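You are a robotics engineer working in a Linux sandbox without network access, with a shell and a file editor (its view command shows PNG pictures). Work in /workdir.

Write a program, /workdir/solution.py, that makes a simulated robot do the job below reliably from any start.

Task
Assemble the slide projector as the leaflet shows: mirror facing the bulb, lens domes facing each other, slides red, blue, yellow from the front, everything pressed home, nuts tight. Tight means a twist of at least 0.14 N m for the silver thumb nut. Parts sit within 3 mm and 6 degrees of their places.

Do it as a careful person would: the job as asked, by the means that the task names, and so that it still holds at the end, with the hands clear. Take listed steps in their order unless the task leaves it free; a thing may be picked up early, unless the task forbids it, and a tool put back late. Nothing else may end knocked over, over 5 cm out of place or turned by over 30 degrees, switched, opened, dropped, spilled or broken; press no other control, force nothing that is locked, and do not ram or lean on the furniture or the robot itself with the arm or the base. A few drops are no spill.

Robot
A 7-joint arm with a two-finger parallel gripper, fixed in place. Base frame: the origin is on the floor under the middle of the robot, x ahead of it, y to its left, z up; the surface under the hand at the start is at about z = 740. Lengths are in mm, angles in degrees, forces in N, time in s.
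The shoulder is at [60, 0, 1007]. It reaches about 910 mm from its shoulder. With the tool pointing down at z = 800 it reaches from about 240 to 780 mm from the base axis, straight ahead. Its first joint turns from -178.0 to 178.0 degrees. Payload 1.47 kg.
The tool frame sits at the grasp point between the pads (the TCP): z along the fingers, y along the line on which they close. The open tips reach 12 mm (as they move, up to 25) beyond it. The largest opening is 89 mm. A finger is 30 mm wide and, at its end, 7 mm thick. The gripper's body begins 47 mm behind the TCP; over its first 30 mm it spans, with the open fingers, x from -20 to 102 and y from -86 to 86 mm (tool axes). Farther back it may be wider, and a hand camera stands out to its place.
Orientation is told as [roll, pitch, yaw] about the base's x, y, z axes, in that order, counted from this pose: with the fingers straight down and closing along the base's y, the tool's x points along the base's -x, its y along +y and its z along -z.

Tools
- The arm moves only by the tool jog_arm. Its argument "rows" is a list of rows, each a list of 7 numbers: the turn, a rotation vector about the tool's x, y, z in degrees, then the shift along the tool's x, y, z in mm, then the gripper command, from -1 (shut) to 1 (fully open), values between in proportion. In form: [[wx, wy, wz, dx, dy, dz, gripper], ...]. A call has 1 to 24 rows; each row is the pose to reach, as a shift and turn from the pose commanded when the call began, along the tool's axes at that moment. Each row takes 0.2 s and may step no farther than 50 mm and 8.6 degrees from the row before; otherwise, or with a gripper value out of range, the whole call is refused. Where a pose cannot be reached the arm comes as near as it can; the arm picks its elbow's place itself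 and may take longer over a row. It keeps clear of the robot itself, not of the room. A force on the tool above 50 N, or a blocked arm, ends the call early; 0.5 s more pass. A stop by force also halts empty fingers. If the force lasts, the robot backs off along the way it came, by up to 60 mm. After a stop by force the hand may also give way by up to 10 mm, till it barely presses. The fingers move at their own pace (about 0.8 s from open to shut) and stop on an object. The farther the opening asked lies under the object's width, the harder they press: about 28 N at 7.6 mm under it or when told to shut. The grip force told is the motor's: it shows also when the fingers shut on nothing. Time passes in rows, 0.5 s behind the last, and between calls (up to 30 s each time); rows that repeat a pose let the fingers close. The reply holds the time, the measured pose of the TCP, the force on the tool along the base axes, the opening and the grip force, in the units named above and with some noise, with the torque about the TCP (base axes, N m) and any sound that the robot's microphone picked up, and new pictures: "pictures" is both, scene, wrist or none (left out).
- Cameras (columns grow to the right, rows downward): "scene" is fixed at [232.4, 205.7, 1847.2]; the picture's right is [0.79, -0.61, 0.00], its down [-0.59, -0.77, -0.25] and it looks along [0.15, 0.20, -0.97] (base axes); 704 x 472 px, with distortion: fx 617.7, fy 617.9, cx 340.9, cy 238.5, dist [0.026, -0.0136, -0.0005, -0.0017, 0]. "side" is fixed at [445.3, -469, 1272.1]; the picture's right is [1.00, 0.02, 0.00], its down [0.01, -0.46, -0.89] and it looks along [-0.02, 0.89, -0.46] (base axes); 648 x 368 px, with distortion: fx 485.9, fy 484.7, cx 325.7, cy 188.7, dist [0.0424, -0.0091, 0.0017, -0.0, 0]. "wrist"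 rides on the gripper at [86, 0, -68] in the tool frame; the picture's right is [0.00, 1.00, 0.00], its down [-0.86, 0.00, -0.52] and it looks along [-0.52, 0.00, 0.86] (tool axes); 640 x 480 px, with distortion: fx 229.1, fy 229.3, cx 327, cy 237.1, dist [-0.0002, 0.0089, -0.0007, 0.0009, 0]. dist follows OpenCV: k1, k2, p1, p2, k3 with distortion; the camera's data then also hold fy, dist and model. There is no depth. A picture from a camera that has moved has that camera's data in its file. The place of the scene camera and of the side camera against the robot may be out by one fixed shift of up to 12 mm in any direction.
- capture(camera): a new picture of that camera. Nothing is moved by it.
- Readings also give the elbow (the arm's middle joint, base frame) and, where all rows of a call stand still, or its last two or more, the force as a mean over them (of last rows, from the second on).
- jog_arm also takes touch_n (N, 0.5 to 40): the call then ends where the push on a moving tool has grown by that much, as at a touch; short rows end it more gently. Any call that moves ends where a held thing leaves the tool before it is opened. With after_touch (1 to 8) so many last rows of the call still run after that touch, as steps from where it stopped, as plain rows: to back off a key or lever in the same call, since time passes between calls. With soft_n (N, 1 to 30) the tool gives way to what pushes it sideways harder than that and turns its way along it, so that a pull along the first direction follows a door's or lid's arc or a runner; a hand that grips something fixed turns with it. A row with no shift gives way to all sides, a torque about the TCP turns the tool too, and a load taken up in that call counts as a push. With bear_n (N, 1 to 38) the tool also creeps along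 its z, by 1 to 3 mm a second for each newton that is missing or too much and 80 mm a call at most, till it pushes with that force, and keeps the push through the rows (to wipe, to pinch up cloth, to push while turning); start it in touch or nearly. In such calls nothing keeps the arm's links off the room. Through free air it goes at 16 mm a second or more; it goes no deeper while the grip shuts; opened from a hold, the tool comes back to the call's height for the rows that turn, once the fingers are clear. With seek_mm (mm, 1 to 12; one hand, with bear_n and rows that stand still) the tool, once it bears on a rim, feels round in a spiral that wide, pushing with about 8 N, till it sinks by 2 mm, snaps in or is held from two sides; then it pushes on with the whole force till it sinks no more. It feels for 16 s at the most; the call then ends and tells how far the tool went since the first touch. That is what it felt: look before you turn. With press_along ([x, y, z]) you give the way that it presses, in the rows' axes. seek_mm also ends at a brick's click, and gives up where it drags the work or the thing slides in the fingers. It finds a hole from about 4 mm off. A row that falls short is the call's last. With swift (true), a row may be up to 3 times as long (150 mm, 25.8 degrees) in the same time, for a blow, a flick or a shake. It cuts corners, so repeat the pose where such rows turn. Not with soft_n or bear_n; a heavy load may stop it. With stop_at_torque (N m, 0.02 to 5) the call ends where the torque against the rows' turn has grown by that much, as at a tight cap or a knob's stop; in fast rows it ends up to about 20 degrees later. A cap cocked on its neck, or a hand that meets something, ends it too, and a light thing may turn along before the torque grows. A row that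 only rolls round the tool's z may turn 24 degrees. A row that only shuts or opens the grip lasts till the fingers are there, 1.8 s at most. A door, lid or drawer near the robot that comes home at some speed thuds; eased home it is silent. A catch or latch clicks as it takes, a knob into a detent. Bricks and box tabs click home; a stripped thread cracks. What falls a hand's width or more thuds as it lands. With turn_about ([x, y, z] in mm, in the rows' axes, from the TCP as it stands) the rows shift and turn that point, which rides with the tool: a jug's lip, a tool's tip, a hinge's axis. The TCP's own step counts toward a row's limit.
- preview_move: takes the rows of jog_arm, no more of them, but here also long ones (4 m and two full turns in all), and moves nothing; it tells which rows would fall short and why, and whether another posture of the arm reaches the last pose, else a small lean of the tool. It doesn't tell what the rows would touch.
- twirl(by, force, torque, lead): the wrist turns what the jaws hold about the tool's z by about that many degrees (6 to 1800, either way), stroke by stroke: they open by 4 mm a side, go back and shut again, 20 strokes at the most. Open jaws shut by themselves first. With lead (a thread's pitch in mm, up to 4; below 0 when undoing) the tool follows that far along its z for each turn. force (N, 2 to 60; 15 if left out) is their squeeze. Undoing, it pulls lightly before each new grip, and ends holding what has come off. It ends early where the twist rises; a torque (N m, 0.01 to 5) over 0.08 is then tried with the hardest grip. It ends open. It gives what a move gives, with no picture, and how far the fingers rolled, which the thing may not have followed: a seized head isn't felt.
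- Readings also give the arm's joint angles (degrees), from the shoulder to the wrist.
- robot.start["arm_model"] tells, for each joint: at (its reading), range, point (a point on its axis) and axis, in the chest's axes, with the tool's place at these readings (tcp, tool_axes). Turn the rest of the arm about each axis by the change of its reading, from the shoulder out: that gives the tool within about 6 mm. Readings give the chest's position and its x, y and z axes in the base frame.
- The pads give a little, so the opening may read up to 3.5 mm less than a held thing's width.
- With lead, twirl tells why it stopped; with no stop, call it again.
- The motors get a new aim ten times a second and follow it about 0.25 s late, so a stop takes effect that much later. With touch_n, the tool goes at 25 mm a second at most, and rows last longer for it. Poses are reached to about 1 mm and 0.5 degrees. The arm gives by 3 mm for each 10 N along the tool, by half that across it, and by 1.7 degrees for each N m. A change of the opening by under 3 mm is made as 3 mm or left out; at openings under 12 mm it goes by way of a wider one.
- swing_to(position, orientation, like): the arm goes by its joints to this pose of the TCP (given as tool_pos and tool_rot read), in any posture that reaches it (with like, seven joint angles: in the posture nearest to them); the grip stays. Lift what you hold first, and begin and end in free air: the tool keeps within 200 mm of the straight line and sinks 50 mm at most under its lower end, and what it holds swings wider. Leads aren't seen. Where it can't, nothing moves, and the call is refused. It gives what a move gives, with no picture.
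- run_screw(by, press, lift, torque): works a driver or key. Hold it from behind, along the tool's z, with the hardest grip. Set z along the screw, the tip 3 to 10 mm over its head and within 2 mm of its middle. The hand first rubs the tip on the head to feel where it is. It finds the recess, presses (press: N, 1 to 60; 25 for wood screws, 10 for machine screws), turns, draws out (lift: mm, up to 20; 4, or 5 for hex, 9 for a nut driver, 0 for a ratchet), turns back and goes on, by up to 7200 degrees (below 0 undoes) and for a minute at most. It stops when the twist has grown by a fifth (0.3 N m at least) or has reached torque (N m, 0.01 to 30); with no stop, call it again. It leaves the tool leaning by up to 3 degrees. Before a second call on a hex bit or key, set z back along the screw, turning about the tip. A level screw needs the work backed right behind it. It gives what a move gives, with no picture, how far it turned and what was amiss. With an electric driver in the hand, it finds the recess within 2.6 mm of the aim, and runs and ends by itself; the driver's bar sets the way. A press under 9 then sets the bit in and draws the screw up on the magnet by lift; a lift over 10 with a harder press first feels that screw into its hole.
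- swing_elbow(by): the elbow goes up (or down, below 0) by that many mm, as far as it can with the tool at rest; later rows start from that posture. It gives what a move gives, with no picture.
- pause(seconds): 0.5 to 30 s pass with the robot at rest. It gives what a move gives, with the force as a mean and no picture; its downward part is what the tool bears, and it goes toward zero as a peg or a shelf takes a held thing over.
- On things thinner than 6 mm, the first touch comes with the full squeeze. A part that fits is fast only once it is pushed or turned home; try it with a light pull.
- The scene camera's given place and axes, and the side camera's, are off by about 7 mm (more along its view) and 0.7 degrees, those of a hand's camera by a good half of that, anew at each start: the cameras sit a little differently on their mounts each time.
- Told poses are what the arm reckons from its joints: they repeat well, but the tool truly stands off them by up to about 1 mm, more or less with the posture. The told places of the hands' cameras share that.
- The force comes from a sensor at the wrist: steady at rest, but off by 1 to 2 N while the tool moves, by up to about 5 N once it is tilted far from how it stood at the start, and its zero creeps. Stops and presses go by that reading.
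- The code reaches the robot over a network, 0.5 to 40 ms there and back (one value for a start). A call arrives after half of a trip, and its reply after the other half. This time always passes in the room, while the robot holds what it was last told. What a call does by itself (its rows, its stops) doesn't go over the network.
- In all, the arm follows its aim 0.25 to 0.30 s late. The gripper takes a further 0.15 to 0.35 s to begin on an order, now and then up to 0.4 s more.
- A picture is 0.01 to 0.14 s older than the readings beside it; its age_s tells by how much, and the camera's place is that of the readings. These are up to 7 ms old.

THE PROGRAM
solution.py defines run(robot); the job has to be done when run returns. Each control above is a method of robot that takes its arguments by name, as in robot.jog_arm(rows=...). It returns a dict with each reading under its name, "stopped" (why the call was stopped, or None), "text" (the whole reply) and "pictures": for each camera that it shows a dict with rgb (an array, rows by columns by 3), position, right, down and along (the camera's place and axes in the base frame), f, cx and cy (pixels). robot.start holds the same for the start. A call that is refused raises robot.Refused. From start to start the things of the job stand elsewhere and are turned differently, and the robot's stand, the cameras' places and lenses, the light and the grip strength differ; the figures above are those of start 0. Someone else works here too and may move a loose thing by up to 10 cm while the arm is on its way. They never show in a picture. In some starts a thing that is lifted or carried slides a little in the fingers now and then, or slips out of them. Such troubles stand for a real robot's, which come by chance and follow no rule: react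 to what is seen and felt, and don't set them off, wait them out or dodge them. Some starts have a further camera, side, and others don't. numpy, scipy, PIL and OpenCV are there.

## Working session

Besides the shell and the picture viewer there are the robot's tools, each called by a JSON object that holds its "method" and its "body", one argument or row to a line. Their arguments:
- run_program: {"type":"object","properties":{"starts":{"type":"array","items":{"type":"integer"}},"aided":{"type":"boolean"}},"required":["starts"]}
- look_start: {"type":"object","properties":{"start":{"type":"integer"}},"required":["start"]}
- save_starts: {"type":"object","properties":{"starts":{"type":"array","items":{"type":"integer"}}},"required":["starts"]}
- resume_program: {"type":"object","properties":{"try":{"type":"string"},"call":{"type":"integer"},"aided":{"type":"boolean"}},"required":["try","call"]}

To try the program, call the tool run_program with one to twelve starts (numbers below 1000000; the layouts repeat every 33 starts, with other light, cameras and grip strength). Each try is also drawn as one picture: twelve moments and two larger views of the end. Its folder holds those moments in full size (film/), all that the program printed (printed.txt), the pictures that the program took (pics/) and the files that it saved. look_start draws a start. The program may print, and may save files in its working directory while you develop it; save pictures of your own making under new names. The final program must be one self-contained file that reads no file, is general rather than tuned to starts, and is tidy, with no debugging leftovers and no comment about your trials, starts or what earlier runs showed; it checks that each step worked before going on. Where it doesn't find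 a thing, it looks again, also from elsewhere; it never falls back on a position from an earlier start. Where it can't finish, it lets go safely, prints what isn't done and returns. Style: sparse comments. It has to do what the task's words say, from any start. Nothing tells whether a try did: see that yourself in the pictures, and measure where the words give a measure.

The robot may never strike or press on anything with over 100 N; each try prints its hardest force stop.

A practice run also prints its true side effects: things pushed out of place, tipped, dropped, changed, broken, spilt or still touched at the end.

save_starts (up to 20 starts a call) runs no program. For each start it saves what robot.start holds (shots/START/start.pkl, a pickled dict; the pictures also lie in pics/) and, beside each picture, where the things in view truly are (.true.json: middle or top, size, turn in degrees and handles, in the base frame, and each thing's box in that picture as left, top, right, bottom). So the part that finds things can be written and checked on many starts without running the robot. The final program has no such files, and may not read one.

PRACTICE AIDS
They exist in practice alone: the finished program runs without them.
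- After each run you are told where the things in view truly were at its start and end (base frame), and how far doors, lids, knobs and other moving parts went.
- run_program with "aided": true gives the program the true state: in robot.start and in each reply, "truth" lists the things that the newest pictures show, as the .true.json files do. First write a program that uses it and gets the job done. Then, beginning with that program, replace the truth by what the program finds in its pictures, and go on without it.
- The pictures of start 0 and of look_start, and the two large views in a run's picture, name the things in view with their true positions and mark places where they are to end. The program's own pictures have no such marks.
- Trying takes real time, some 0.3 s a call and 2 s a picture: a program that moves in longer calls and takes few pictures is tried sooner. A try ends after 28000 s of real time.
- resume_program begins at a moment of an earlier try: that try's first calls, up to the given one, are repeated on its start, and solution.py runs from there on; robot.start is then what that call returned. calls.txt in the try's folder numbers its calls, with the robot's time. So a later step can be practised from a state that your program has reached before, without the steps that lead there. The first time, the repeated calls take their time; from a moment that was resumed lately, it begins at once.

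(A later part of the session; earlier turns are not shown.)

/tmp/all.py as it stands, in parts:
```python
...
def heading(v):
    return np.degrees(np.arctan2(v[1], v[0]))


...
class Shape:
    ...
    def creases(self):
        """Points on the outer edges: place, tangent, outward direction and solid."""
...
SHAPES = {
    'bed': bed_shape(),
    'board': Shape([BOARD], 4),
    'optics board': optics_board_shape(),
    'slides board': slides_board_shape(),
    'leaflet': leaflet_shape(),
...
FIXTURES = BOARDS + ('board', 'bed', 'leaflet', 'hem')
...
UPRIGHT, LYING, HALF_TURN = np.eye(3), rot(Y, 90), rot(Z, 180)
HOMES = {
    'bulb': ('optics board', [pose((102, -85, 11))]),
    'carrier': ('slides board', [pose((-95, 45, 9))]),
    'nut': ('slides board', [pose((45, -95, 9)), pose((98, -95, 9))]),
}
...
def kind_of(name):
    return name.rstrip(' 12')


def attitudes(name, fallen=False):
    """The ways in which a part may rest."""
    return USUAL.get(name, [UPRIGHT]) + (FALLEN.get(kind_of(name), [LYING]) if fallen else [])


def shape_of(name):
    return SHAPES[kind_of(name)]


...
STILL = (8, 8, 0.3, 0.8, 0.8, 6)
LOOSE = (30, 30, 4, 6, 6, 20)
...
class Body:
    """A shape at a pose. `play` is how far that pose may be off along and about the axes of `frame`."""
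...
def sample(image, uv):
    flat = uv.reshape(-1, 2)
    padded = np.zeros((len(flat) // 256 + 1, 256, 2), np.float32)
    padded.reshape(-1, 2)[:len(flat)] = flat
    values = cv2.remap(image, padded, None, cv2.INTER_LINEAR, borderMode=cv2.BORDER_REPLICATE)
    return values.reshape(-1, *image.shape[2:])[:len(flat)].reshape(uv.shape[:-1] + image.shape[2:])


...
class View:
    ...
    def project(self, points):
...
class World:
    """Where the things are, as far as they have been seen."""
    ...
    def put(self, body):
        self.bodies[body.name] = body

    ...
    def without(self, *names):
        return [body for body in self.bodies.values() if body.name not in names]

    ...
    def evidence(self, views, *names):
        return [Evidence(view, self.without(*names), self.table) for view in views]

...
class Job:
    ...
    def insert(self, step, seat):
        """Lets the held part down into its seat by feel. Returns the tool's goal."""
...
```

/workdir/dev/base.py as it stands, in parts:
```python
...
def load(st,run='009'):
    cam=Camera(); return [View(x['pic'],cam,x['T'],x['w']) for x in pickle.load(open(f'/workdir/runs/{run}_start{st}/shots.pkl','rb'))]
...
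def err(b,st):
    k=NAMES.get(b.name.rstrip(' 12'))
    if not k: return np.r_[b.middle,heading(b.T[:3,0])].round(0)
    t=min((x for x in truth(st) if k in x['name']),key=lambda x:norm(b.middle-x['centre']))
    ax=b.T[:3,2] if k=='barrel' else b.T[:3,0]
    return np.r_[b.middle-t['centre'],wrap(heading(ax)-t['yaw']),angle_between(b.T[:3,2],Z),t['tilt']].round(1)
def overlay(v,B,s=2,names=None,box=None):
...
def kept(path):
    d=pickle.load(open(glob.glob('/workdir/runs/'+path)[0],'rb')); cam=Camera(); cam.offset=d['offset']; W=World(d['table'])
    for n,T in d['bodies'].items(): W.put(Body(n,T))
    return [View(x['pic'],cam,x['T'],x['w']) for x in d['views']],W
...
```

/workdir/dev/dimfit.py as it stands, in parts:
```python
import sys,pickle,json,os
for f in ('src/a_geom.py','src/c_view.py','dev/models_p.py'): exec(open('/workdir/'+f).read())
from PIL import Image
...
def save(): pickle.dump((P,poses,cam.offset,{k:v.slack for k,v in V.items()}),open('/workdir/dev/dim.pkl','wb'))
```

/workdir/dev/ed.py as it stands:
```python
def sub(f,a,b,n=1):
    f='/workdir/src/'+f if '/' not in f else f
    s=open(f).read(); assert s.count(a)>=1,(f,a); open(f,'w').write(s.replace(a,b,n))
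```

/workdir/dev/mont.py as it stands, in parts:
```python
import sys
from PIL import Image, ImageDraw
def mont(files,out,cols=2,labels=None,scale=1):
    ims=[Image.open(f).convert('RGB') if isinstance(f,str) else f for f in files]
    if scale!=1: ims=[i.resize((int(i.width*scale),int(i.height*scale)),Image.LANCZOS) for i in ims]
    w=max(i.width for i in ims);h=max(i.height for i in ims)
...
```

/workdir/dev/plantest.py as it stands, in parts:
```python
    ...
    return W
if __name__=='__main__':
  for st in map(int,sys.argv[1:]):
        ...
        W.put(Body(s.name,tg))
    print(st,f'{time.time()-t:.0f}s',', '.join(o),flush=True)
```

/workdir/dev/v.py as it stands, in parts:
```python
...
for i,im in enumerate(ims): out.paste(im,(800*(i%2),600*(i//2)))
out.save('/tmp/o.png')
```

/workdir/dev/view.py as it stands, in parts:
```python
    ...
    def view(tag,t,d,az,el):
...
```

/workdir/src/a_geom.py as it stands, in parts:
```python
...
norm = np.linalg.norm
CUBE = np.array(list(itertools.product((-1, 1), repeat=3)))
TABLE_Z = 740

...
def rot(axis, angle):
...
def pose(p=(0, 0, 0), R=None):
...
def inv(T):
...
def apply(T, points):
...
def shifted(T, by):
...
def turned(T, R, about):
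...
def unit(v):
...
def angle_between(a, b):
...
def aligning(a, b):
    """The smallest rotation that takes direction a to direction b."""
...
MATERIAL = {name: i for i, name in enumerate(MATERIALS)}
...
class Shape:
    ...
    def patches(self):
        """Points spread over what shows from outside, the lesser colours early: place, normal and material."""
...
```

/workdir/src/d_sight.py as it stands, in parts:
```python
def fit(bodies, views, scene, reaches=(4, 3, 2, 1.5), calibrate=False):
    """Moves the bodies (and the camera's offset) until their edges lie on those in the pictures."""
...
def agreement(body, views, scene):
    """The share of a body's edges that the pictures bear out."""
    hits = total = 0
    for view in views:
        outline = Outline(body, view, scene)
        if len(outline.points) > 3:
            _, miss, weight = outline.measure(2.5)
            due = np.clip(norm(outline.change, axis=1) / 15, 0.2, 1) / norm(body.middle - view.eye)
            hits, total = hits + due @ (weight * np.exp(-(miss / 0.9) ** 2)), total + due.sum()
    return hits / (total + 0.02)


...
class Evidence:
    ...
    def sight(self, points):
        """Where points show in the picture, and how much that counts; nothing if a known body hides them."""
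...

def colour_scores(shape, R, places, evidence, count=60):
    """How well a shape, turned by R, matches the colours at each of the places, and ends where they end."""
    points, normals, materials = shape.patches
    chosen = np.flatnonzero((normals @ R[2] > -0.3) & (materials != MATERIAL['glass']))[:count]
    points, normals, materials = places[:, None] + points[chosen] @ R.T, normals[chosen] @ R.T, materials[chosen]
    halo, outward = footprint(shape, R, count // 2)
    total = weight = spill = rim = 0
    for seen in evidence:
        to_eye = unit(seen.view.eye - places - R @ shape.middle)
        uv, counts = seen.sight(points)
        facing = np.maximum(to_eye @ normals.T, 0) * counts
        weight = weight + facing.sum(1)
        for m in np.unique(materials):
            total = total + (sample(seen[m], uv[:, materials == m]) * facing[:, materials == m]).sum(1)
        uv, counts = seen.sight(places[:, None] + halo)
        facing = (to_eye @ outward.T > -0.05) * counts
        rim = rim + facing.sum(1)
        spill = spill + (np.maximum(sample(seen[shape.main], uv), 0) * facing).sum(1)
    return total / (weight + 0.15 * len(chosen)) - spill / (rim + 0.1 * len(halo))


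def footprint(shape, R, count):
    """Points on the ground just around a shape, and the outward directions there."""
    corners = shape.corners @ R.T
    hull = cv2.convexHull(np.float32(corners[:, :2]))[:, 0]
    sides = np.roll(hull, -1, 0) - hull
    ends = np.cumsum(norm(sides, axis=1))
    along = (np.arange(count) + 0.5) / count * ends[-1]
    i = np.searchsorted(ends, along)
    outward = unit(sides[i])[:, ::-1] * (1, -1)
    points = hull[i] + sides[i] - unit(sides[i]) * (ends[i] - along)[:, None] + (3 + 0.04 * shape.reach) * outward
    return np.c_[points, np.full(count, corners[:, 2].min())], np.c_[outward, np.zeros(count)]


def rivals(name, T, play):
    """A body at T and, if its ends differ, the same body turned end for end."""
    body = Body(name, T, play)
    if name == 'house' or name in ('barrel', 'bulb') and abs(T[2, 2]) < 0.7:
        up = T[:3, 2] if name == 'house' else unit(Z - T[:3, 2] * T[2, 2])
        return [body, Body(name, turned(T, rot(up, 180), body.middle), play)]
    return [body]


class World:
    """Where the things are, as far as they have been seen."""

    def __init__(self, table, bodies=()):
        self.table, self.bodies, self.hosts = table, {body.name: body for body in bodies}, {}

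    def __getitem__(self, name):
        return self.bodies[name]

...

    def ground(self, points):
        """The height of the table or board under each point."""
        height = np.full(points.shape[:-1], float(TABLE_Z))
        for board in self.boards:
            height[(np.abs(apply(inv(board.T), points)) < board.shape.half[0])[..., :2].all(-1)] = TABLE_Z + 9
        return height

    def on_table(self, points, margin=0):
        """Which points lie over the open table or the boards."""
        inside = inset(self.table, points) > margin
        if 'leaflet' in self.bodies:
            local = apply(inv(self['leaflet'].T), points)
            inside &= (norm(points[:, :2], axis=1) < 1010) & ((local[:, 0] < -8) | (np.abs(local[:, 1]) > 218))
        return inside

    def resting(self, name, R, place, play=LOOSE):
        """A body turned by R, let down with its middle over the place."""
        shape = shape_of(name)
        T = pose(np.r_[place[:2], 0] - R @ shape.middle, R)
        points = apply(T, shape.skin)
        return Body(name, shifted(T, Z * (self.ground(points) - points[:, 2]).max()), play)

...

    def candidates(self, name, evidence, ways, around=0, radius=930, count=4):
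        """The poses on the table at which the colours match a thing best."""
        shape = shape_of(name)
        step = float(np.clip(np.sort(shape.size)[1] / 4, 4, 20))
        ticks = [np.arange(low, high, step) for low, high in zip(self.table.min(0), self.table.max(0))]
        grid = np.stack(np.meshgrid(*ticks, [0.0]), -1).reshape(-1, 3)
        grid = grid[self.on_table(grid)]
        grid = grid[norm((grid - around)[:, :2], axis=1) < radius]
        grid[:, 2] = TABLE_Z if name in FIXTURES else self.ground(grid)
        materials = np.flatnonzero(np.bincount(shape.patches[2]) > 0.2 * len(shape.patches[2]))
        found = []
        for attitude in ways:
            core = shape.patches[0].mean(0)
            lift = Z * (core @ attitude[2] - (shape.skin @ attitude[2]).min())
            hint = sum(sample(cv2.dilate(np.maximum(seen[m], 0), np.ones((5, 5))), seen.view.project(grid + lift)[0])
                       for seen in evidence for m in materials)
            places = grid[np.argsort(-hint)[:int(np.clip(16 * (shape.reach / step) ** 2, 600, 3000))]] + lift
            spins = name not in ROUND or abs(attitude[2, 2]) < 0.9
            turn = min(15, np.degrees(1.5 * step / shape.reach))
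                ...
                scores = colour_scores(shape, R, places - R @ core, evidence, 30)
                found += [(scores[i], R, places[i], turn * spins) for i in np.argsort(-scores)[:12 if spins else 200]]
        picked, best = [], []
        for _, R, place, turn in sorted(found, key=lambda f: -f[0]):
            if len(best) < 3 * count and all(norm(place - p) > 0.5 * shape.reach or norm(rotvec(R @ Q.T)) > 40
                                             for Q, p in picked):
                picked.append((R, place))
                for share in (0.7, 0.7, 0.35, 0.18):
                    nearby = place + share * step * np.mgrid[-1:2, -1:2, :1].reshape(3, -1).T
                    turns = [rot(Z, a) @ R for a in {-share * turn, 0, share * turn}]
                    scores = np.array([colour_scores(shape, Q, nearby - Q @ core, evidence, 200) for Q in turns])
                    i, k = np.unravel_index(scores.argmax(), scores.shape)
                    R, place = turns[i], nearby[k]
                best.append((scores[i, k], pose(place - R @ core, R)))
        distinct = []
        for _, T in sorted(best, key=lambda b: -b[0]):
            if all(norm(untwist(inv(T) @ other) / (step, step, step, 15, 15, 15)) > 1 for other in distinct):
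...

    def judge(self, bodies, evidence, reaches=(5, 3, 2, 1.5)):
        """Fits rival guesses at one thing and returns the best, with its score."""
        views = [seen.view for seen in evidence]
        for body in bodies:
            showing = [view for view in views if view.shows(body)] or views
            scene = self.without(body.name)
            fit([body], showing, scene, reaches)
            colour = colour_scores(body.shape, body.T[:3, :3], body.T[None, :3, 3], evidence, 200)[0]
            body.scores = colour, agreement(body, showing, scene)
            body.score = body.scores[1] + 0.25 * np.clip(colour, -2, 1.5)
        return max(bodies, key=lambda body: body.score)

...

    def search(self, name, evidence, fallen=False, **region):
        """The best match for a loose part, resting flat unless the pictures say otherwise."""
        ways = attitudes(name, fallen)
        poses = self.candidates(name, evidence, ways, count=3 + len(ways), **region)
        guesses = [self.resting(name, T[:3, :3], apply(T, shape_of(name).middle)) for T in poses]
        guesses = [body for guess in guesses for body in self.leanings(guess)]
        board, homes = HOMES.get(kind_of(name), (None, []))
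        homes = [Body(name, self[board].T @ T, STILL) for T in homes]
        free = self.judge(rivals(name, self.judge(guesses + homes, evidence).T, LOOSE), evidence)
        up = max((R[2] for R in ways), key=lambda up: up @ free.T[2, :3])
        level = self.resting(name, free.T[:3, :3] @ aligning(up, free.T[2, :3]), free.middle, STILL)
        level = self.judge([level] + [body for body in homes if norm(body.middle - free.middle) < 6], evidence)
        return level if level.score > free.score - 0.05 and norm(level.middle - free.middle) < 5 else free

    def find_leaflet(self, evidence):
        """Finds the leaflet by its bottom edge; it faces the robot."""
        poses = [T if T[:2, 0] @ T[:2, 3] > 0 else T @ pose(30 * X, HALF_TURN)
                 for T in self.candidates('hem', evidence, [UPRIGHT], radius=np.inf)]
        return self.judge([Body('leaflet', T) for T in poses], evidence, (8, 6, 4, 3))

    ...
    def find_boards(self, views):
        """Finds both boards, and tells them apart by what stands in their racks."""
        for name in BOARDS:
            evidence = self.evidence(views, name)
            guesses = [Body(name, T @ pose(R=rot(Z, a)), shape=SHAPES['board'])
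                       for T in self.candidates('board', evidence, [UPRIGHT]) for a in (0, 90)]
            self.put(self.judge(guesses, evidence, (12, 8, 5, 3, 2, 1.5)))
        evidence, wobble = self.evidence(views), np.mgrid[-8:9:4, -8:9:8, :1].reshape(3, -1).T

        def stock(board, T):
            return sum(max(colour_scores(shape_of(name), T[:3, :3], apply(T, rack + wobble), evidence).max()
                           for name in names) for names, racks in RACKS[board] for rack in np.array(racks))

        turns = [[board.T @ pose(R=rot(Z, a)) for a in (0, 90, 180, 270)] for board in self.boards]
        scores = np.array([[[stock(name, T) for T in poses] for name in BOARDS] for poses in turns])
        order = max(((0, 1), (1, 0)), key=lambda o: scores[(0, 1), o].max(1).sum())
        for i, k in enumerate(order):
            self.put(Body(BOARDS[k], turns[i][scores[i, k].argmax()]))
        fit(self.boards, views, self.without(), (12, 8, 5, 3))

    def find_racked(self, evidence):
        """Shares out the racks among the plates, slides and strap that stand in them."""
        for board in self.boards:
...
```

```bash
cd /workdir && python3 - <<'E'
import sys,re; sys.path.insert(0,'dev')
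from ed import sub
s=open('src/d_sight.py').read()
def between(s,a,b,new):
    i=s.index(a); j=s.index(b,i); return s[:i]+new+s[j:]
s=between(s,'def colour_scores','def footprint','''def colour_scores(shape, R, places, evidence, count=60, by_area=False):
    """How well a shape, turned by R, matches the colours at each of the places, and ends where they end."""
    points, normals, materials = shape.patches
    chosen = np.flatnonzero((by_area | (normals @ R[2] > -0.3)) & (materials != MATERIAL['glass']))[:count]
    points, normals, materials = places[:, None] + points[chosen] @ R.T, normals[chosen] @ R.T, materials[chosen]
    halo, outward = footprint(shape, R, 0 if by_area else count // 2)
    total = weight = spill = rim = 0
    for seen in evidence:
        to_eye = unit(seen.view.eye - places - R @ shape.middle)
        uv, counts = seen.sight(points)
        facing = np.maximum(to_eye @ normals.T, 0) * counts
        weight = weight + facing.sum(1)
        for m in np.unique(materials):
            total = total + (sample(seen[m], uv[:, materials == m]) * facing[:, materials == m]).sum(1)
        if not by_area:
            uv, counts = seen.sight(places[:, None] + halo)
            facing = (to_eye @ outward.T > -0.05) * counts
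            rim = rim + facing.sum(1)
            spill = spill + (np.maximum(sample(seen[shape.main], uv), 0) * facing).sum(1)
    return total if by_area else total / (weight + 0.15 * len(chosen)) - spill / (rim + 0.1 * len(halo))


''')
s=between(s,'def rivals','class World','''def rivals(body):
    """A body and, if its ends differ, the same body turned end for end."""
    T, kind = body.T, kind_of(body.name)
    if kind in ('barrel', 'bulb') and abs(T[2, 2]) < 0.7:
        turns = [rot(unit(Z - T[:3, 2] * T[2, 2]), 180)]
    else:
        turns = [rot(T[:3, 2], 180)] * (kind == 'house')
    return [Body(body.name, turned(T, R, body.middle), body.play) for R in [UPRIGHT] + turns]


def plausibility(body):
    """A bonus for resting level, the more so in the usual way."""
    return sum(0.04 * any(angle_between(R[2], body.T[2, :3]) < 1.5 for R in attitudes(body.name, fallen))
               for fallen in (False, True))


''')
s=between(s,'    def ground','    def on_table','''    def ground(self, points, margin=0):
        """The height of the table or board under each point."""
        height = np.full(points.shape[:-1], float(TABLE_Z))
        for board in self.boards:
            over = np.abs(apply(inv(board.T), points)) < board.shape.half[0] + margin
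            height[over[..., :2].all(-1)] = TABLE_Z + 9
        return height

''')
s=between(s,'    def resting','    def candidates','''    def resting(self, name, R, place, level=None):
        """The pose of a part turned by R and let down with its middle over the place."""
        shape = shape_of(name)
        T = pose(np.r_[place[:2], 0] - R @ shape.middle, R)
        points = apply(T, shape.skin)
        return shifted(T, Z * ((level or self.ground(points)) - points[:, 2]).max())

    def settlings(self, name, T):
        """The ways in which a part near T may lie: level, or tipped over a board's edge."""
        shape, R = shape_of(name), T[:3, :3]
        middle = apply(T, shape.middle)
        levels = {float(self.ground(middle, margin)) for margin in (-6, 6)}
        bodies = [Body(name, self.resting(name, R, middle, level)) for level in levels]
        for board, k in itertools.product(self.boards, (0, 1)):
            local = apply(inv(board.T), middle)
            beyond = np.abs(local[:2]) - board.shape.half[0, :2]
            if -6 < beyond[k] < shape.reach and beyond[1 - k] < 10:
                hinge = np.cross(Z, board.T[:3, k] * np.sign(local[k]))
                steepest = np.degrees(np.arctan(9 / shape.size.max())) * 2
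                bodies += [Body(name, self.resting(name, rot(hinge, a) @ R, middle), LOOSE)
                           for a in (steepest / 2, steepest)]
        return bodies

    def tumbles(self, name, evidence, middle):
        """The poses around a point, in any attitude, that explain most of the colours there."""
        shape, rng = shape_of(name), np.random.default_rng(0)

        def placed(R, around, spacing):
            places = around + spacing * LATTICE
            places[:, 2] = np.maximum(places[:, 2], self.ground(places) - ((shape.corners - shape.middle) @ R[2]).min() - 5)
            scores = colour_scores(shape, R, places - R @ shape.middle, evidence, 200, True)
            return scores.max(), R, places[scores.argmax()]

        found = [placed(R, middle, shape.reach / 4) for R in Rotation.random(400, random_state=rng).as_matrix()]
        for keep_best, spread_ in ((24, 12), (16, 8), (10, 5), (6, 2.5)):
            found = sorted(found, key=lambda f: -f[0])[:keep_best]
            for i, _ in itertools.product(range(keep_best), range(10)):
                _, R, place = found[i]
                trial_ = placed(rot(rng.normal(size=3), spread_) @ R, place, shape.reach * spread_ / 80)
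                found[i] = max(found[i], trial_, key=lambda f: f[0])
        return [Body(name, pose(place - R @ shape.middle, R), LOOSE) for _, R, place in found]

''')
s=between(s,'    def search','    def find_leaflet','''    def search(self, name, evidence, guesses=(), fallen=False, **region):
        """The best match for a loose part, resting level unless the pictures say otherwise."""
        ways = attitudes(name, fallen)
        board, homes = HOMES.get(kind_of(name), (None, []))
        bodies = [Body(name, self[board].T @ T, STILL) for T in homes] + list(guesses)
        for some in [[R] for R in ways] if fallen else [ways]:
            for T in self.candidates(name, evidence, some, count=2 + len(some), **region):
                bodies += self.settlings(name, T)
        if not bodies:
            return None
        best = self.judge(bodies, evidence, bonus=plausibility)
        bodies = rivals(best) + [Body(name, best.T, LOOSE)]
        up = max((R[2] for R in ways), key=lambda up: up @ best.T[2, :3])
        bodies += self.settlings(name, turned(best.T, aligning(best.T[:3, :3] @ up, Z), best.middle))
        return self.judge(bodies, evidence, bonus=plausibility)

''')
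s=s.replace("def judge(self, bodies, evidence, reaches=(5, 3, 2, 1.5)):","def judge(self, bodies, evidence, reaches=(5, 3, 2, 1.5), bonus=lambda body: 0):")
s=s.replace("return max(bodies, key=lambda body: body.score)","return max(bodies, key=lambda body: body.score + bonus(body))")
s=s.replace("nearby = place + share * step * np.mgrid[-1:2, -1:2, :1].reshape(3, -1).T","nearby = place + share * step * LATTICE[1::3]")
s=s.replace("""        grid = grid[norm((grid - around)[:, :2], axis=1) < radius]
""","""        grid = grid[norm((grid - around)[:, :2], axis=1) < radius]
        if not len(grid):
            return []
""")
s=s.replace("> 0.2 * len(shape.patches[2])","> 0.12 * len(shape.patches[2])")
open('src/d_sight.py','w').write(s)
sub('a_geom.py',"TABLE_Z = 740","LATTICE = np.array(list(itertools.product((-1, 0, 1), repeat=3)))\nTABLE_Z = 740")
E
cat dev/off.py dev/off.sh dev/tr.py
```

```text
exec(open('/workdir/dev/base.py').read())
for st in map(int,sys.argv[1:]):
    V=load(st); W=World(None); t=time.time()
    W.table=cv2.convexHull(np.float32(np.concatenate([table_points(v) for v in V[1:4]])[:,:2]))[:,0]
    W.put(W.find_leaflet(W.evidence(V)))
    W.find_boards(V); ev=W.evidence(V)
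    W.put(W.find_bed(ev))
    fit(W.without('leaflet'),V,W.without(),(6,4,3,2),True)
    W.find_racked(ev)
    fit(W.without('leaflet'),V,W.without(),(4,3,2,1.5),True)
    t1=time.time()
    for n in ('house','barrel','carrier','cowl','bulb','knob','nut 1','nut 2'):
        W.put(W.search(n,W.evidence(V,n)))
    o=[f'{st} t={t1-t:.0f}+{time.time()-t1:.0f} {untwist(V[0].camera.offset)}']
    for b in W.without():
        e=err(b,st); a=agreement(b,V,W.without())
        bad=a<0.45 or (len(e)>4 and norm(e[:3])>(3.5 if 'lens' in b.name else 2.5) and b.name!='nut 2')
        if bad and (a>0 or len(e)==4): o.append(f"   {b.name} a={a:.2f} {np.array(getattr(b,'scores',[0]))[0]:.1f} {e}")
    print('\n'.join(o),flush=True)
    pickle.dump(({b.name:b.T for b in W.without()},W.table,V[0].camera.offset),open(f'/tmp/w{st}.pkl','wb'))

cd /workdir; export OMP_NUM_THREADS=1 OPENBLAS_NUM_THREADS=1; (python3 dev/off.py 21 13 35 9 20 > /tmp/1.txt 2>&1 &  python3 dev/off.py 6 11 19 26 30 > /tmp/2.txt 2>&1; wait); cat /tmp/1.txt /tmp/2.txt
import json,glob
def truth(i):
    out={}
    for c in ['scene','side','wrist']:
        try: t=json.load(open(f'/workdir/shots/{i}/pics/000_{c}.true.json'))
        except Exception: continue
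        for x in t['things']:
            out.setdefault((x['name'],tuple(x['centre'])),x)
    return list(out.values())
```

```bash
cd /workdir && cat > dev/off2.py <<'E'
exec(open('/workdir/dev/base.py').read())
LOOSE_PARTS=('house','barrel','carrier','cowl','bulb','knob','nut 1','nut 2')
for run in sys.argv[1:]:
    st=int(run.split('start')[1]); t=time.time()
    if run.startswith('009'):
        V=load(st); B,table,off=pickle.load(open(f'/tmp/w{st}.pkl','rb')); V[0].camera.offset=off; W=World(table,[Body(n,T) for n,T in B.items()])
    else: V,W=kept(run+'/k001*')
    for n in LOOSE_PARTS[1:]: W.bodies.pop(n)
    o=[]
    for n in LOOSE_PARTS:
        b=W.search(n,W.evidence(V,n)); W.put(b); e=err(b,st%33)
        if n=='nut 2' or n=='nut 1' and norm(e[:3])>40: bad=b.score<0.55
        else: bad=norm(e[:3])>2.8 or b.score<0.55 or abs(e[4]-e[5] if n!='barrel' else abs(90-e[4])-e[5])>4 or n in('house','barrel') and abs(e[3])>4
        if bad: o.append(f'{n} {np.array(b.scores)} {e}')
    print(run,f'{time.time()-t:.0f}s',*o,sep=' | ',flush=True)
E
ls /tmp/w*.pkl | wc -l; export OMP_NUM_THREADS=1 OPENBLAS_NUM_THREADS=1; (python3 dev/off2.py 016_start{46,40,33,34,35} 009_start{21,13,35,9} > /tmp/1.txt 2>&1 & python3 dev/off2.py 016_start{39,57,59} 015_start3 009_start{6,11,19,26,30,20} > /tmp/2.txt 2>&1; wait); cat /tmp/1.txt /tmp/2.txt
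```

```text
10
016_start46 | 38s | bulb [-0.62  0.13] [ 658.8 -315.1   -0.3  144.9   90.    90. ] | knob [-0.25  0.4 ] [  0.2   1.2  -0.  101.2   0.    0. ]
016_start40 | 34s | nut 2 [-0.71  0.64] [ 38.4 -37.7  -0.2   0.1   0.3   0. ]
016_start33 | 36s | nut 2 [-0.58  0.61] [ 38.5 -36.3  -0.4  -4.6   1.    0. ]
016_start34 | 33s | barrel [0.66 0.43] [ -1.    0.4   0.9  -0.4  89.1 146. ]
016_start35 | 34s | nut 2 [0. 0.] [-470.4  753.1   -8.8  -62.     0.     0. ]
009_start21 | 19s | bulb [-0.12  0.73] [-142.2  156.7  -19.3  -88.6   90.     0. ]
009_start13 | 18s | bulb [1.7  0.53] [  -1.6   -1.1   -0.3 -159.4   83.1   90. ] | knob [0.28 0.61] [-0.2  1.3 -1.8 99.7  4.3  0. ]
009_start35 | 19s
009_start9 | 19s | house [1.7  0.61] [ -0.3  -0.6  -2.3 179.9   5.2   6. ]
016_start39 | 38s
016_start57 | 35s | knob [1.52 0.27] [ 2.6  2.5  3.5 45.2 52.7  0. ]
016_start59 | 32s
015_start3 | 33s
009_start6 | 19s | nut 2 [-0.79  0.72] [ 0.5 -0.3  0.3  0.2  0.3  0. ]
009_start11 | 18s | barrel [0.8  0.46] [  0.1  -0.9  -0.3   0.1  81.4 124. ]
009_start19 | 18s | barrel [1.01 0.47] [  0.2   1.3  -0.3   1.4  88.2 150. ] | nut 2 [0.  0.5] [264.4 188.1  -8.8  45.    0.1   0. ]
009_start26 | 19s | house [1.56 0.14] [  4.6  -9.4  -0.7 -14.6   0.    0. ]
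009_start30 | 19s | house [1.95 0.66] [-2.7 -0.2 -2.1  0.5  5.2  5. ] | cowl [1.57 0.71] [ -2.7  -1.2  -2.2 -71.3   0.3   0. ] | nut 2 [-1.    0.69] [-1.3  0.4 -0.5 -3.4  2.   0. ]
009_start20 | 18s | knob [1.72 0.63] [ -2.5   1.7   1.9 -30.1  37.2  35. ]
```

```bash
cd /workdir && cat > /tmp/p.py <<'E'
exec(open('/workdir/dev/base.py').read())
LOOSE_PARTS=('house','barrel','carrier','cowl','bulb','knob','nut 1','nut 2')
def world(run):
    st=int(run.split('start')[1])
    if run.startswith('009'):
        V=load(st); B,table,off=pickle.load(open(f'/tmp/w{st}.pkl','rb')); V[0].camera.offset=off; return V,World(table,[Body(n,T) for n,T in B.items()]),st
    return *kept(run+'/k001*'),st
def crop(V,W,b,n=4):
    o=[]
    for v in sorted(V,key=lambda v:-sample(v.clear,v.project(b.middle[None])[0])[0]/norm(v.eye-b.middle))[:n]:
        u=v.project(b.middle)[0]; s=min(6,160/(b.shape.reach*230/norm(v.eye-b.middle))/1.6)
        o.append(overlay(v,W.without(b.name)+[b],s,[b.name]).crop((u[0]*s-100,u[1]*s-100,u[0]*s+100,u[1]*s+100)))
    return o
if __name__=='__main__':
  ims=[]
  for run,name in (('016_start46','bulb'),('016_start35','nut 2'),('016_start40','nut 2'),('016_start57','knob'),('009_start21','bulb'),('009_start19','nut 2'),('009_start9','house'),('009_start26','house')):
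    V,W,st=world(run); old=W[name]
    for n in LOOSE_PARTS[max(1,LOOSE_PARTS.index(name)):]: W.bodies.pop(n)
    ev=W.evidence(V,name); ways=attitudes(name)
    print(run,name,'old',old.middle,np.array(W.judge([Body(name,old.T)],ev).scores))
    for T in W.candidates(name,ev,ways,count=2+len(ways)):
        print('   ',apply(T,old.shape.middle).round(),round(heading(T[:3,0 if T[2,2]>.5 else 2])),colour_scores(old.shape,T[:3,:3],T[None,:3,3],ev,200).round(2),[np.array(W.judge([b],ev).scores) for b in W.settlings(name,T)])
    ims+=crop(V,W,old)
  out=Image.new('RGB',(1600,800))
  for i,im in enumerate(ims): out.paste(im,(200*(i%8),200*(i//8)))
  out.save('/tmp/o.png')
E
cp /tmp/p.py dev/p1.py; python3 /tmp/p.py
```

```text
016_start46 bulb old [722.77 166.73 763.8 ] [-0.54  0.21]
    [731. 158. 761.] 87 [-0.46] [array([-0.49,  0.08])]
    [734. 161. 761.] 121 [-0.51] [array([-0.56,  0.1 ])]
    [732. 174. 761.] -112 [-0.58] [array([-0.59,  0.12])]
    [730. 166. 761.] 166 [-0.58] [array([-0.6,  0.1])]
016_start35 nut 2 old [769.18  81.95 754.64] [-0.27  0.68]
    [254. 872. 746.] 0 [0.] [array([0., 0.])]
    [855. 340. 746.] 0 [0.] [array([0., 0.])]
    [218. 872. 746.] 0 [0.] [array([0., 0.])]
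016_start40 nut 2 old [752.08  75.59 755.06] [-0.72  0.64]
    [817. 417. 746.] 0 [0.17] [array([0.13, 0.16])]
    [807. 410. 746.] 0 [0.18] [array([0.18, 0.18])]
    [802. 405. 746.] 0 [0.03] [array([-0.29,  0.22])]
016_start57 knob old [772.28 273.33 761.87] [1.51 0.27]
    [775. 276. 758.] 0 [0.98] [array([0.29, 0.38]), array([0.36, 0.45]), array([0.35, 0.37]), array([1.5 , 0.26])]
    [780. 278. 749.] 0 [0.86] [array([0.32, 0.38]), array([0.43, 0.44]), array([1.11, 0.12]), array([1.49, 0.24])]
    [633.  98. 758.] 0 [0.] [array([-0.22,  0.23])]
009_start21 bulb old [124.59 539.34 777.79] [0.54 0.58]
    [125. 539. 778.] 0 [0.52] [array([0.51, 0.55])]
    [-17. 699. 761.] -130 [0.02] [array([-0.08,  0.46])]
    [230. 864. 752.] 123 [0.] [array([0.  , 0.29])]
    [718. 169. 778.] 0 [-0.13] [array([-0.36,  0.32])]
009_start19 nut 2 old [608.23   8.07 755.13] [-1.02  0.67]
    [874. 194. 746.] 0 [0.07] [array([-0.01,  0.57])]
    [810. 342. 746.] 0 [0.03] [array([-0.11,  0.29])]
    [844. 363. 746.] 0 [0.03] [array([-0.11,  0.21])]
009_start9 house old [ 86.53 786.75 792.87] [1.51 0.75]
    [102. 777. 796.] 23 [1.86] [array([1.46, 0.1 ])]
    [ 92. 777. 796.] 42 [1.85] [array([1.68, 0.23])]
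    [ 97. 770. 796.] -165 [1.57] [array([1.54, 0.1 ])]
009_start26 house old [ 73.3  813.21 795.28] [1.31 0.74]
    [ 77. 797. 796.] -5 [1.82] [array([1.77, 0.09])]
    [ 80. 800. 796.] 177 [1.6] [array([1.57, 0.14])]
    [ 75. 800. 796.] 16 [1.59] [array([1.36, 0.17])]
```

View /tmp/o.png

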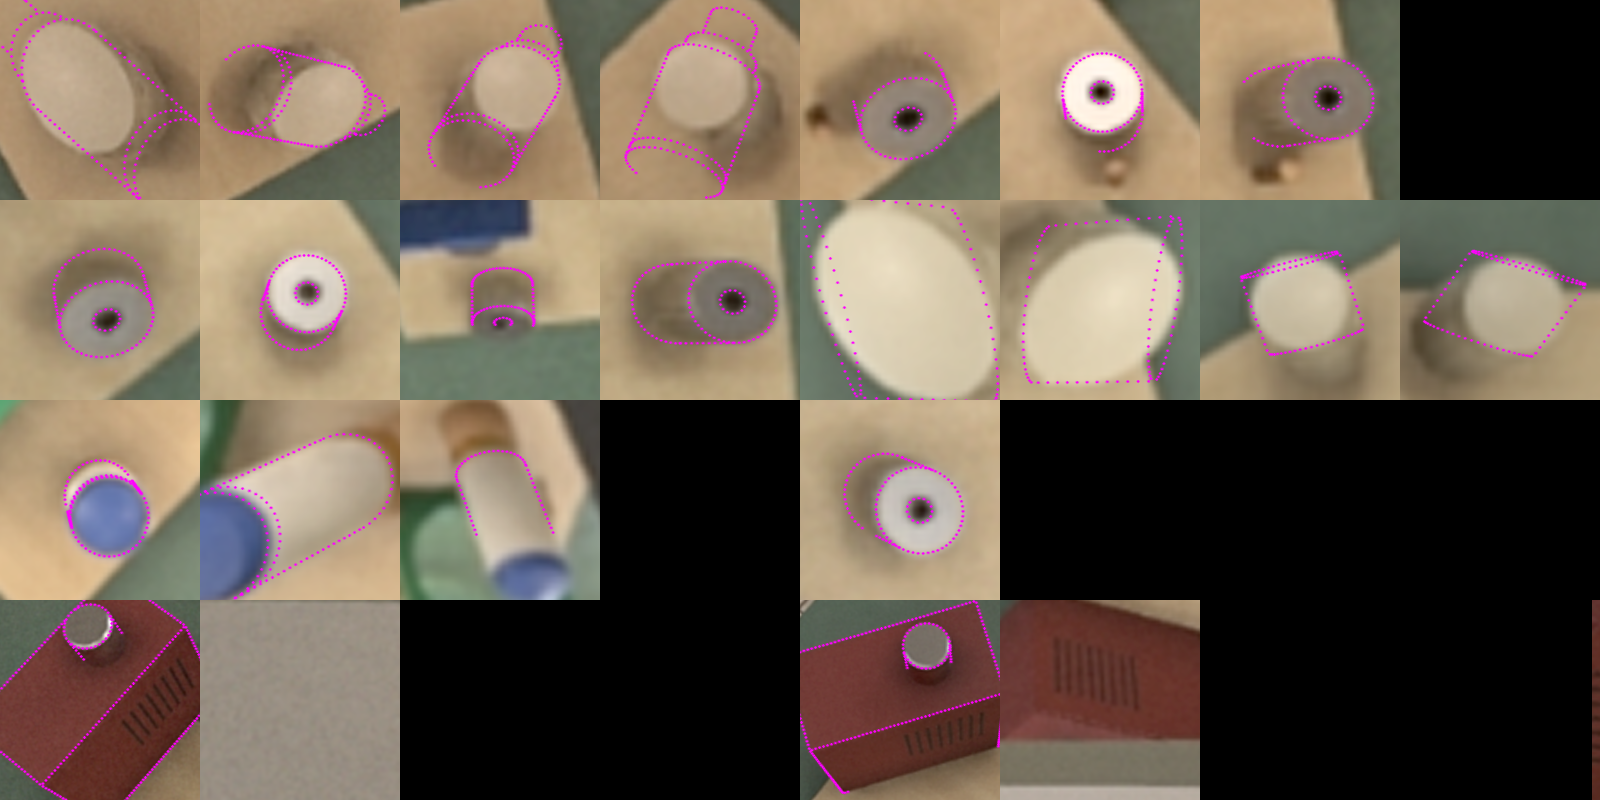

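```bash
cd /workdir && python3 - <<'E'
import sys,re; sys.path.insert(0,'dev')
from ed import sub
sub('d_sight.py',"""    total = weight = spill = rim = 0
""","""    # Pale flanks take on the colour of the ground, so they tell little against a pose.
    floor = np.where(np.isin(materials, (MATERIAL['cream'], MATERIAL['steel'])) & (normals[:, 2] < 0.6), -0.3, -2)
    total = weight = spill = rim = 0
""")
sub('d_sight.py',"""            total = total + (sample(seen[m], uv[:, materials == m]) * facing[:, materials == m]).sum(1)
""","""            these = materials == m
            total = total + (np.maximum(sample(seen[m], uv[:, these]), floor[these]) * facing[:, these]).sum(1)
""")
s=open('src/d_sight.py').read()
def between(s,a,b,new):
    i=s.index(a); j=s.index(b,i); return s[:i]+new+s[j:]
s=between(s,"        grid = np.stack(np.meshgrid(*ticks","            spins = ","""        grid = np.stack(np.meshgrid(*ticks, [0.0]), -1)[:, :, 0]
        grid[..., 2] = TABLE_Z if name in FIXTURES else self.ground(grid)
        inside = self.on_table(grid) & (norm((grid - around)[..., :2], axis=2) < radius)
        if not inside.any():
            return []
        points, _, materials = shape.patches
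        core, found = points.mean(0), []
        for attitude in ways:
            lift = Z * (core @ attitude[2] - (shape.skin @ attitude[2]).min())
            sights, hint = [seen.sight(grid + lift) for seen in evidence], 0
            for m in np.flatnonzero(np.bincount(materials) > 0.12 * len(materials)):
                matches = sum(np.maximum(sample(seen[m], uv), 0) * counts for seen, (uv, counts) in zip(evidence, sights))
                offset = norm(((points[materials == m] - core) @ attitude.T)[:, :2], axis=1).mean()
                matches = cv2.GaussianBlur(matches / (0.5 + sum(counts for _, counts in sights)), (0, 0), 0.7 * offset / step)
                hint = hint + matches[inside] / (matches[inside].max() + 0.05)
            places = grid[inside][np.argsort(-hint)[:int(np.clip(16 * (shape.reach / step) ** 2, 800, 3000))]] + lift
""")
s=s.replace("""        best = self.judge(bodies, evidence, bonus=plausibility)
""","""        widest = max(5, shape_of(name).reach / 6)
        best = self.judge(bodies, evidence, (widest, widest * 0.6, 4, 3, 2, 1.5), plausibility)
""")
s=s.replace("""        local = apply(inv(self['leaflet'].T), points)
            inside &= (norm(points[:, :2], axis=1) < 1010) & ((local[:, 0] < -8) | (np.abs(local[:, 1]) > 218))""","""        local = apply(inv(self['leaflet'].T), points)
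            inside &= (norm(points[..., :2], axis=-1) < 1010) & ((local[..., 0] < -8) | (np.abs(local[..., 1]) > 218))""")
open('src/d_sight.py','w').write(s)
sub('c_view.py',"return hits / (total + 0.02)","return hits / (total + 0.02 + 2e-4 * len(body.shape.creases[0]) * (body.name not in FIXTURES))")
E
python3 -c "
exec(open('/workdir/dev/base.py').read())
print({n:len(s.creases[0]) for n,s in SHAPES.items()})"
export OMP_NUM_THREADS=1 OPENBLAS_NUM_THREADS=1; (python3 dev/off2.py 016_start{46,40,33,34,35} 009_start{21,13,35,9} > /tmp/1.txt 2>&1 & python3 dev/off2.py 016_start{39,57,59} 015_start3 009_start{6,11,19,26,30,20} > /tmp/2.txt 2>&1; wait); cat /tmp/1.txt /tmp/2.txt
```

```text
{'bed': 1384, 'board': 408, 'optics board': 729, 'slides board': 712, 'leaflet': 298, 'hem': 220, 'bulb': 208, 'knob': 108, 'mirror': 317, 'lens': 386, 'filter': 386, 'house': 487, 'cowl': 170, 'barrel': 302, 'strap': 340, 'nut': 138, 'carrier': 654, 'red slide': 204, 'blue slide': 204, 'yellow slide': 204}
016_start46 | 34s | bulb [-0.12  0.67] [ 27.3 373.7   7.5 137.8   0.   90. ]
016_start40 | 32s
016_start33 | 29s
016_start34 | 34s | barrel [0.79 0.43] [ -1.    0.4   0.9  -0.4  89.2 146. ]
016_start35 | 36s
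009_start21 | 18s | bulb [-0.    0.73] [-139.3  159.2  -19.3   88.9   90.     0. ]
009_start13 | 16s | bulb [1.7  0.53] [  -1.6   -1.1   -0.2 -159.5   83.3   90. ] | knob [0.51 0.61] [ -0.2   1.3  -1.8 115.    4.4   0. ]
009_start35 | 15s | barrel [0.88 0.38] [-4.7 -3.3 -0.2 -0.6 90.   2. ]
009_start9 | 15s | house [1.7  0.61] [ -0.3  -0.6  -2.3 179.9   5.    6. ]
016_start39 | 34s
016_start57 | 32s
016_start59 | 29s
015_start3 | 33s
009_start6 | 18s
009_start11 | 17s | barrel [0.89 0.47] [ -0.2  -0.9   0.2  -0.   79.8 124. ]
009_start19 | 18s | barrel [1.05 0.49] [  2.5   0.7  -2.2   0.4  89.3 150. ]
009_start26 | 16s
009_start30 | 16s | house [1.95 0.66] [-2.7 -0.2 -2.1  0.5  5.2  5. ] | cowl [1.53 0.71] [ -2.5  -1.2  -2.2 -60.4   0.3   0. ]
009_start20 | 15s | knob [1.74 0.63] [ -2.5   1.7   2.  -30.1  37.3  35. ]Traceback (most recent call last):
  File "<stdin>", line 40, in <module>
  File "/workdir/dev/ed.py", line 3, in sub
    s=open(f).read(); assert s.count(a)>=1,(f,a); open(f,'w').write(s.replace(a,b,n))
                             ^^^^^^^^^^^^^
AssertionError: ('/workdir/src/c_view.py', 'return hits / (total + 0.02)')
```

```bash
cd /workdir && python3 - <<'E'
import sys,re; sys.path.insert(0,'dev')
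from ed import sub
sub('d_sight.py',"return hits / (total + 0.02)","return hits / (total + 0.06)")
E
sed -i "s/for run,name in (.*/for run,name in (('016_start46','bulb'),('009_start21','bulb'),('009_start35','barrel'),('009_start9','house')):/" /tmp/p.py; python3 /tmp/p.py; grep -n "leaflet'\].T), points" -A2 src/d_sight.py
```

```text
016_start46 bulb old [722.77 166.73 763.8 ] [-0.5   0.21]
    [731. 158. 761.] 87 [-0.41] [array([-0.42,  0.08])]
    [534. 135. 761.] -162 [-0.82] [array([-0.86,  0.13])]
    [505. 122. 778.] 0 [-0.93] [array([-0.93,  0.17])]
    [549. 128. 761.] -100 [-0.93] [array([-0.96,  0.14])]
009_start21 bulb old [124.59 539.34 777.79] [0.57 0.56]
    [125. 540. 778.] 0 [0.56] [array([0.57, 0.53])]
    [-15. 698. 761.] 33 [0.03] [array([-0.02,  0.25])]
    [-15. 699. 761.] -138 [0.04] [array([-0.2 ,  0.52])]
    [-11. 697. 761.] -151 [-0.01] [array([-0.02,  0.22])]
009_start35 barrel old [857.92 328.31 765.18] [0.82 0.53]
    [855. 326. 765.] -42 [0.91] [array([0.9 , 0.35]), array([0.85, 0.38]), array([0.81, 0.38])]
    [860. 325. 765.] -61 [0.75] [array([0.87, 0.28]), array([0.84, 0.19]), array([0.85, 0.19])]
    [854. 318. 765.] 169 [0.31] [array([0.29, 0.1 ]), array([0.13, 0.14]), array([0.17, 0.16])]
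009_start9 house old [ 86.53 786.75 792.87] [1.51 0.71]
    [102. 777. 796.] 23 [1.86] [array([1.46, 0.09])]
    [ 92. 777. 796.] 42 [1.85] [array([1.68, 0.22])]
    [ 97. 770. 796.] -165 [1.57] [array([1.54, 0.1 ])]
220:            local = apply(inv(self['leaflet'].T), points)
221-            inside &= (norm(points[..., :2], axis=-1) < 1010) & ((local[..., 0] < -8) | (np.abs(local[..., 1]) > 218))
222-        return inside
```

```bash
cd /workdir && python3 - <<'E'
import sys,re; sys.path.insert(0,'dev')
from ed import sub
s=open('src/d_sight.py').read()
def between(s,a,b,new):
    i=s.index(a); j=s.index(b,i); return s[:i]+new+s[j:]
s=between(s,"        bodies = rivals(best) + [Body","    def find_leaflet","""        up = max((R[2] for R in ways), key=lambda up: up @ best.T[2, :3])
        level = self.settlings(name, turned(best.T, aligning(best.T[:3, :3] @ up, Z), best.middle))
        best = self.judge(jitters(best) + [Body(name, best.T, LOOSE)] + level, evidence, bonus=plausibility)
        return self.judge(rivals(best), evidence)

""")
s=s.replace("def plausibility(body):",'''def jitters(body, by=4):
    """A body, and further starts around it for a fit that may stick at a wrong edge."""
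    axes = rot(Z, heading(body.T[:3, np.abs(body.T[2, :3]).argmin()]))
    return [Body(body.name, shifted(body.T, by * axes @ way), body.play, body.frame) for way in (0 * X, X, -X, Y, -Y)]


def plausibility(body):''')
s=s.replace("""        fit(self.boards, views, self.without(), (12, 8, 5, 3))
""","""        fit(self.boards, views, self.without(), (12, 8, 5, 3))
        corners = [apply(board.T, 1.1 * board.shape.corners)[:, :2] for board in self.boards]
        self.table = cv2.convexHull(np.float32(np.concatenate([self.table] + corners)))[:, 0]
""")
open('src/d_sight.py','w').write(s)
sub('dev/off2.py',"    o=[]\n","    o=[]; W.table=cv2.convexHull(np.float32(np.concatenate([W.table]+[apply(b.T,1.1*b.shape.corners)[:,:2] for b in W.boards])))[:,0]\n")
E
export OMP_NUM_THREADS=1 OPENBLAS_NUM_THREADS=1; (python3 dev/off2.py 016_start{46,40,33,34,35} 009_start{21,13,35,9} > /tmp/1.txt 2>&1 & python3 dev/off2.py 016_start{39,57,59} 015_start3 009_start{6,11,19,26,30,20} > /tmp/2.txt 2>&1; wait); cat /tmp/1.txt /tmp/2.txt
```

```text
016_start46 | 34s | knob [0.72 0.37] [  0.    1.1  -0.1 104.    0.    0. ]
016_start40 | 33s
016_start33 | 37s
016_start34 | 37s | barrel [0.79 0.42] [ -1.    0.4   0.9  -0.5  89.1 146. ]
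016_start35 | 31s
009_start21 | 18s
009_start13 | 18s | knob [0.51 0.53] [  0.4   1.   -3.1 115.8   5.2   0. ] | nut 2 [-0.35  0.59] [ 35.5 -37.5  -0.3  -0.5   0.8   0. ]
009_start35 | 20s
009_start9 | 21s
016_start39 | 34s
016_start57 | 32s
016_start59 | 38s
015_start3 | 36s
009_start6 | 17s | nut 2 [-0.41  0.59] [ 0.4 -0.3  0.3  0.2  0.4  0. ]
009_start11 | 17s | barrel [0.91 0.44] [  0.2  -0.9  -0.3   0.1  81.7 124. ]
009_start19 | 17s | barrel [1.05 0.49] [  3.    0.5  -2.9   0.3  89.2 150. ]
009_start26 | 20s
009_start30 | 20s | house [1.95 0.63] [-2.8 -0.1 -2.2  0.5  5.2  5. ]
009_start20 | 20s | knob [1.74 0.58] [ -2.5   1.7   2.  -30.2  37.3  35. ]
```

```bash
cd /workdir && cat > dev/off3.py <<'E'
exec(open('/workdir/dev/base.py').read())
def show(b): return f'{b.middle.round(1)} up {b.T[2,:3].round(2)} yaw {heading(b.T[:3,0]):.0f} {np.array(b.scores)}'
for a in sys.argv[1:]:
    run,k,name=a.split(':'); k=int(k); name=name.replace('_',' ')
    V,W=kept(f'{run}/k{k:03d}*'); C,_=kept(f'{run}/k{k+1:03d}*')
    for v in C: v.camera=V[0].camera
    t=time.time(); b=W.search(name,W.evidence(V,name),fallen=True,around=W[name].middle,radius=150); print(a,show(b),f'{time.time()-t:.0f}s')
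    t=time.time(); ev=W.evidence(C+V[:2],name); tb=W.tumbles(name,ev,b.middle); t1=time.time()
    print('    tumble',show(W.judge([Body(name,x.T,LOOSE) for x in tb],ev,(8,5,3,2,1.5))),f'{t1-t:.0f}s')
    b=W.search(name,ev,[Body(name,b.T,b.play)]+tb,True,around=b.middle,radius=b.shape.reach/2+10); print('    ->',show(b),f'{time.time()-t:.0f}s',flush=True)
E
ls runs/016_start59 | grep find; ls runs/014_start1 | grep find | head -2; export OMP_NUM_THREADS=1 OPENBLAS_NUM_THREADS=1; (python3 dev/off3.py 016_start39:21:house 016_start40:6:knob 016_start40:8:knob 016_start35:9:mirror > /tmp/1.txt 2>&1 & python3 dev/off3.py 016_start34:55:yellow_slide 014_start1:27:barrel 014_start1:35:strap > /tmp/2.txt 2>&1; wait); cat /tmp/1.txt /tmp/2.txt
```

```text
k027_find_barrel.pkl
k035_find_strap.pkl
016_start39:21:house [209.  598.8 796.5] up [-0.01 -0.01  1.  ] yaw -122 [1.58 0.65] 3s
    tumble [208.9 598.8 796.6] up [-0.01 -0.01  1.  ] yaw -122 [1.43 0.7 ] 3s
    -> [208.9 598.8 796.6] up [-0.01 -0.01  1.  ] yaw -122 [1.43 0.7 ] 9s
016_start40:6:knob [867.  130.2 747.3] up [-0.03 -0.    1.  ] yaw 7 [2.01 0.73] 2s
    tumble [866.2 131.1 750.4] up [-0.62 -0.75  0.26] yaw 86 [2.47 0.39] 3s
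    -> [866.5 130.3 748.9] up [-0. -0.  1.] yaw -19 [2.29 0.63] 6s
016_start40:8:knob [867.1 130.  747.4] up [-0.03 -0.01  1.  ] yaw -2 [1.98 0.75] 1s
    tumble [865.7 130.7 750.8] up [-0.71 -0.67 -0.24] yaw -116 [2.43 0.37] 3s
    -> [866.4 130.3 748.9] up [-0. -0.  1.] yaw -11 [2.2  0.64] 5s
016_start35:9:mirror [231.4 671.  777.9] up [-0.01  0.    1.  ] yaw 134 [-0.29  0.49] 2s
    tumble [228.1 673.4 779. ] up [ 0.14 -0.03 -0.99] yaw 134 [0.55 0.41] 3s
    -> [228.8 674.  779. ] up [ 0.14  0.01 -0.99] yaw 134 [0.54 0.41] 6s
016_start34:55:yellow_slide [366.1 259.9 743.4] up [-1.    0.02 -0.  ] yaw 137 [2.39 0.9 ] 1s
    tumble [366.2 259.9 743. ] up [ 1.    0.03 -0.01] yaw 9 [2.85 0.9 ] 3s
    -> [366.1 259.9 742.8] up [-1.    0.01  0.  ] yaw 112 [2.49 0.91] 5s
014_start1:27:barrel [762.2 333.7 764.8] up [-1.    0.    0.03] yaw -168 [0.8  0.41] 2s
    tumble [762.3 333.7 764.8] up [-0.99 -0.12  0.03] yaw 110 [0.85 0.43] 3s
    -> [762.3 333.7 764.7] up [-1.    0.01  0.03] yaw -157 [0.82 0.43] 8s
014_start1:35:strap [609.6 222.3 760.2] up [-0.09  0.02  1.  ] yaw -47 [2.1 0.6] 2s
    tumble [609.7 222.2 760.4] up [ 0.04 -0.    1.  ] yaw 132 [2.18 0.6 ] 3s
    -> [609.7 222.2 760.3] up [ 0.03 -0.01  1.  ] yaw 132 [2.18 0.6 ] 6s
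```

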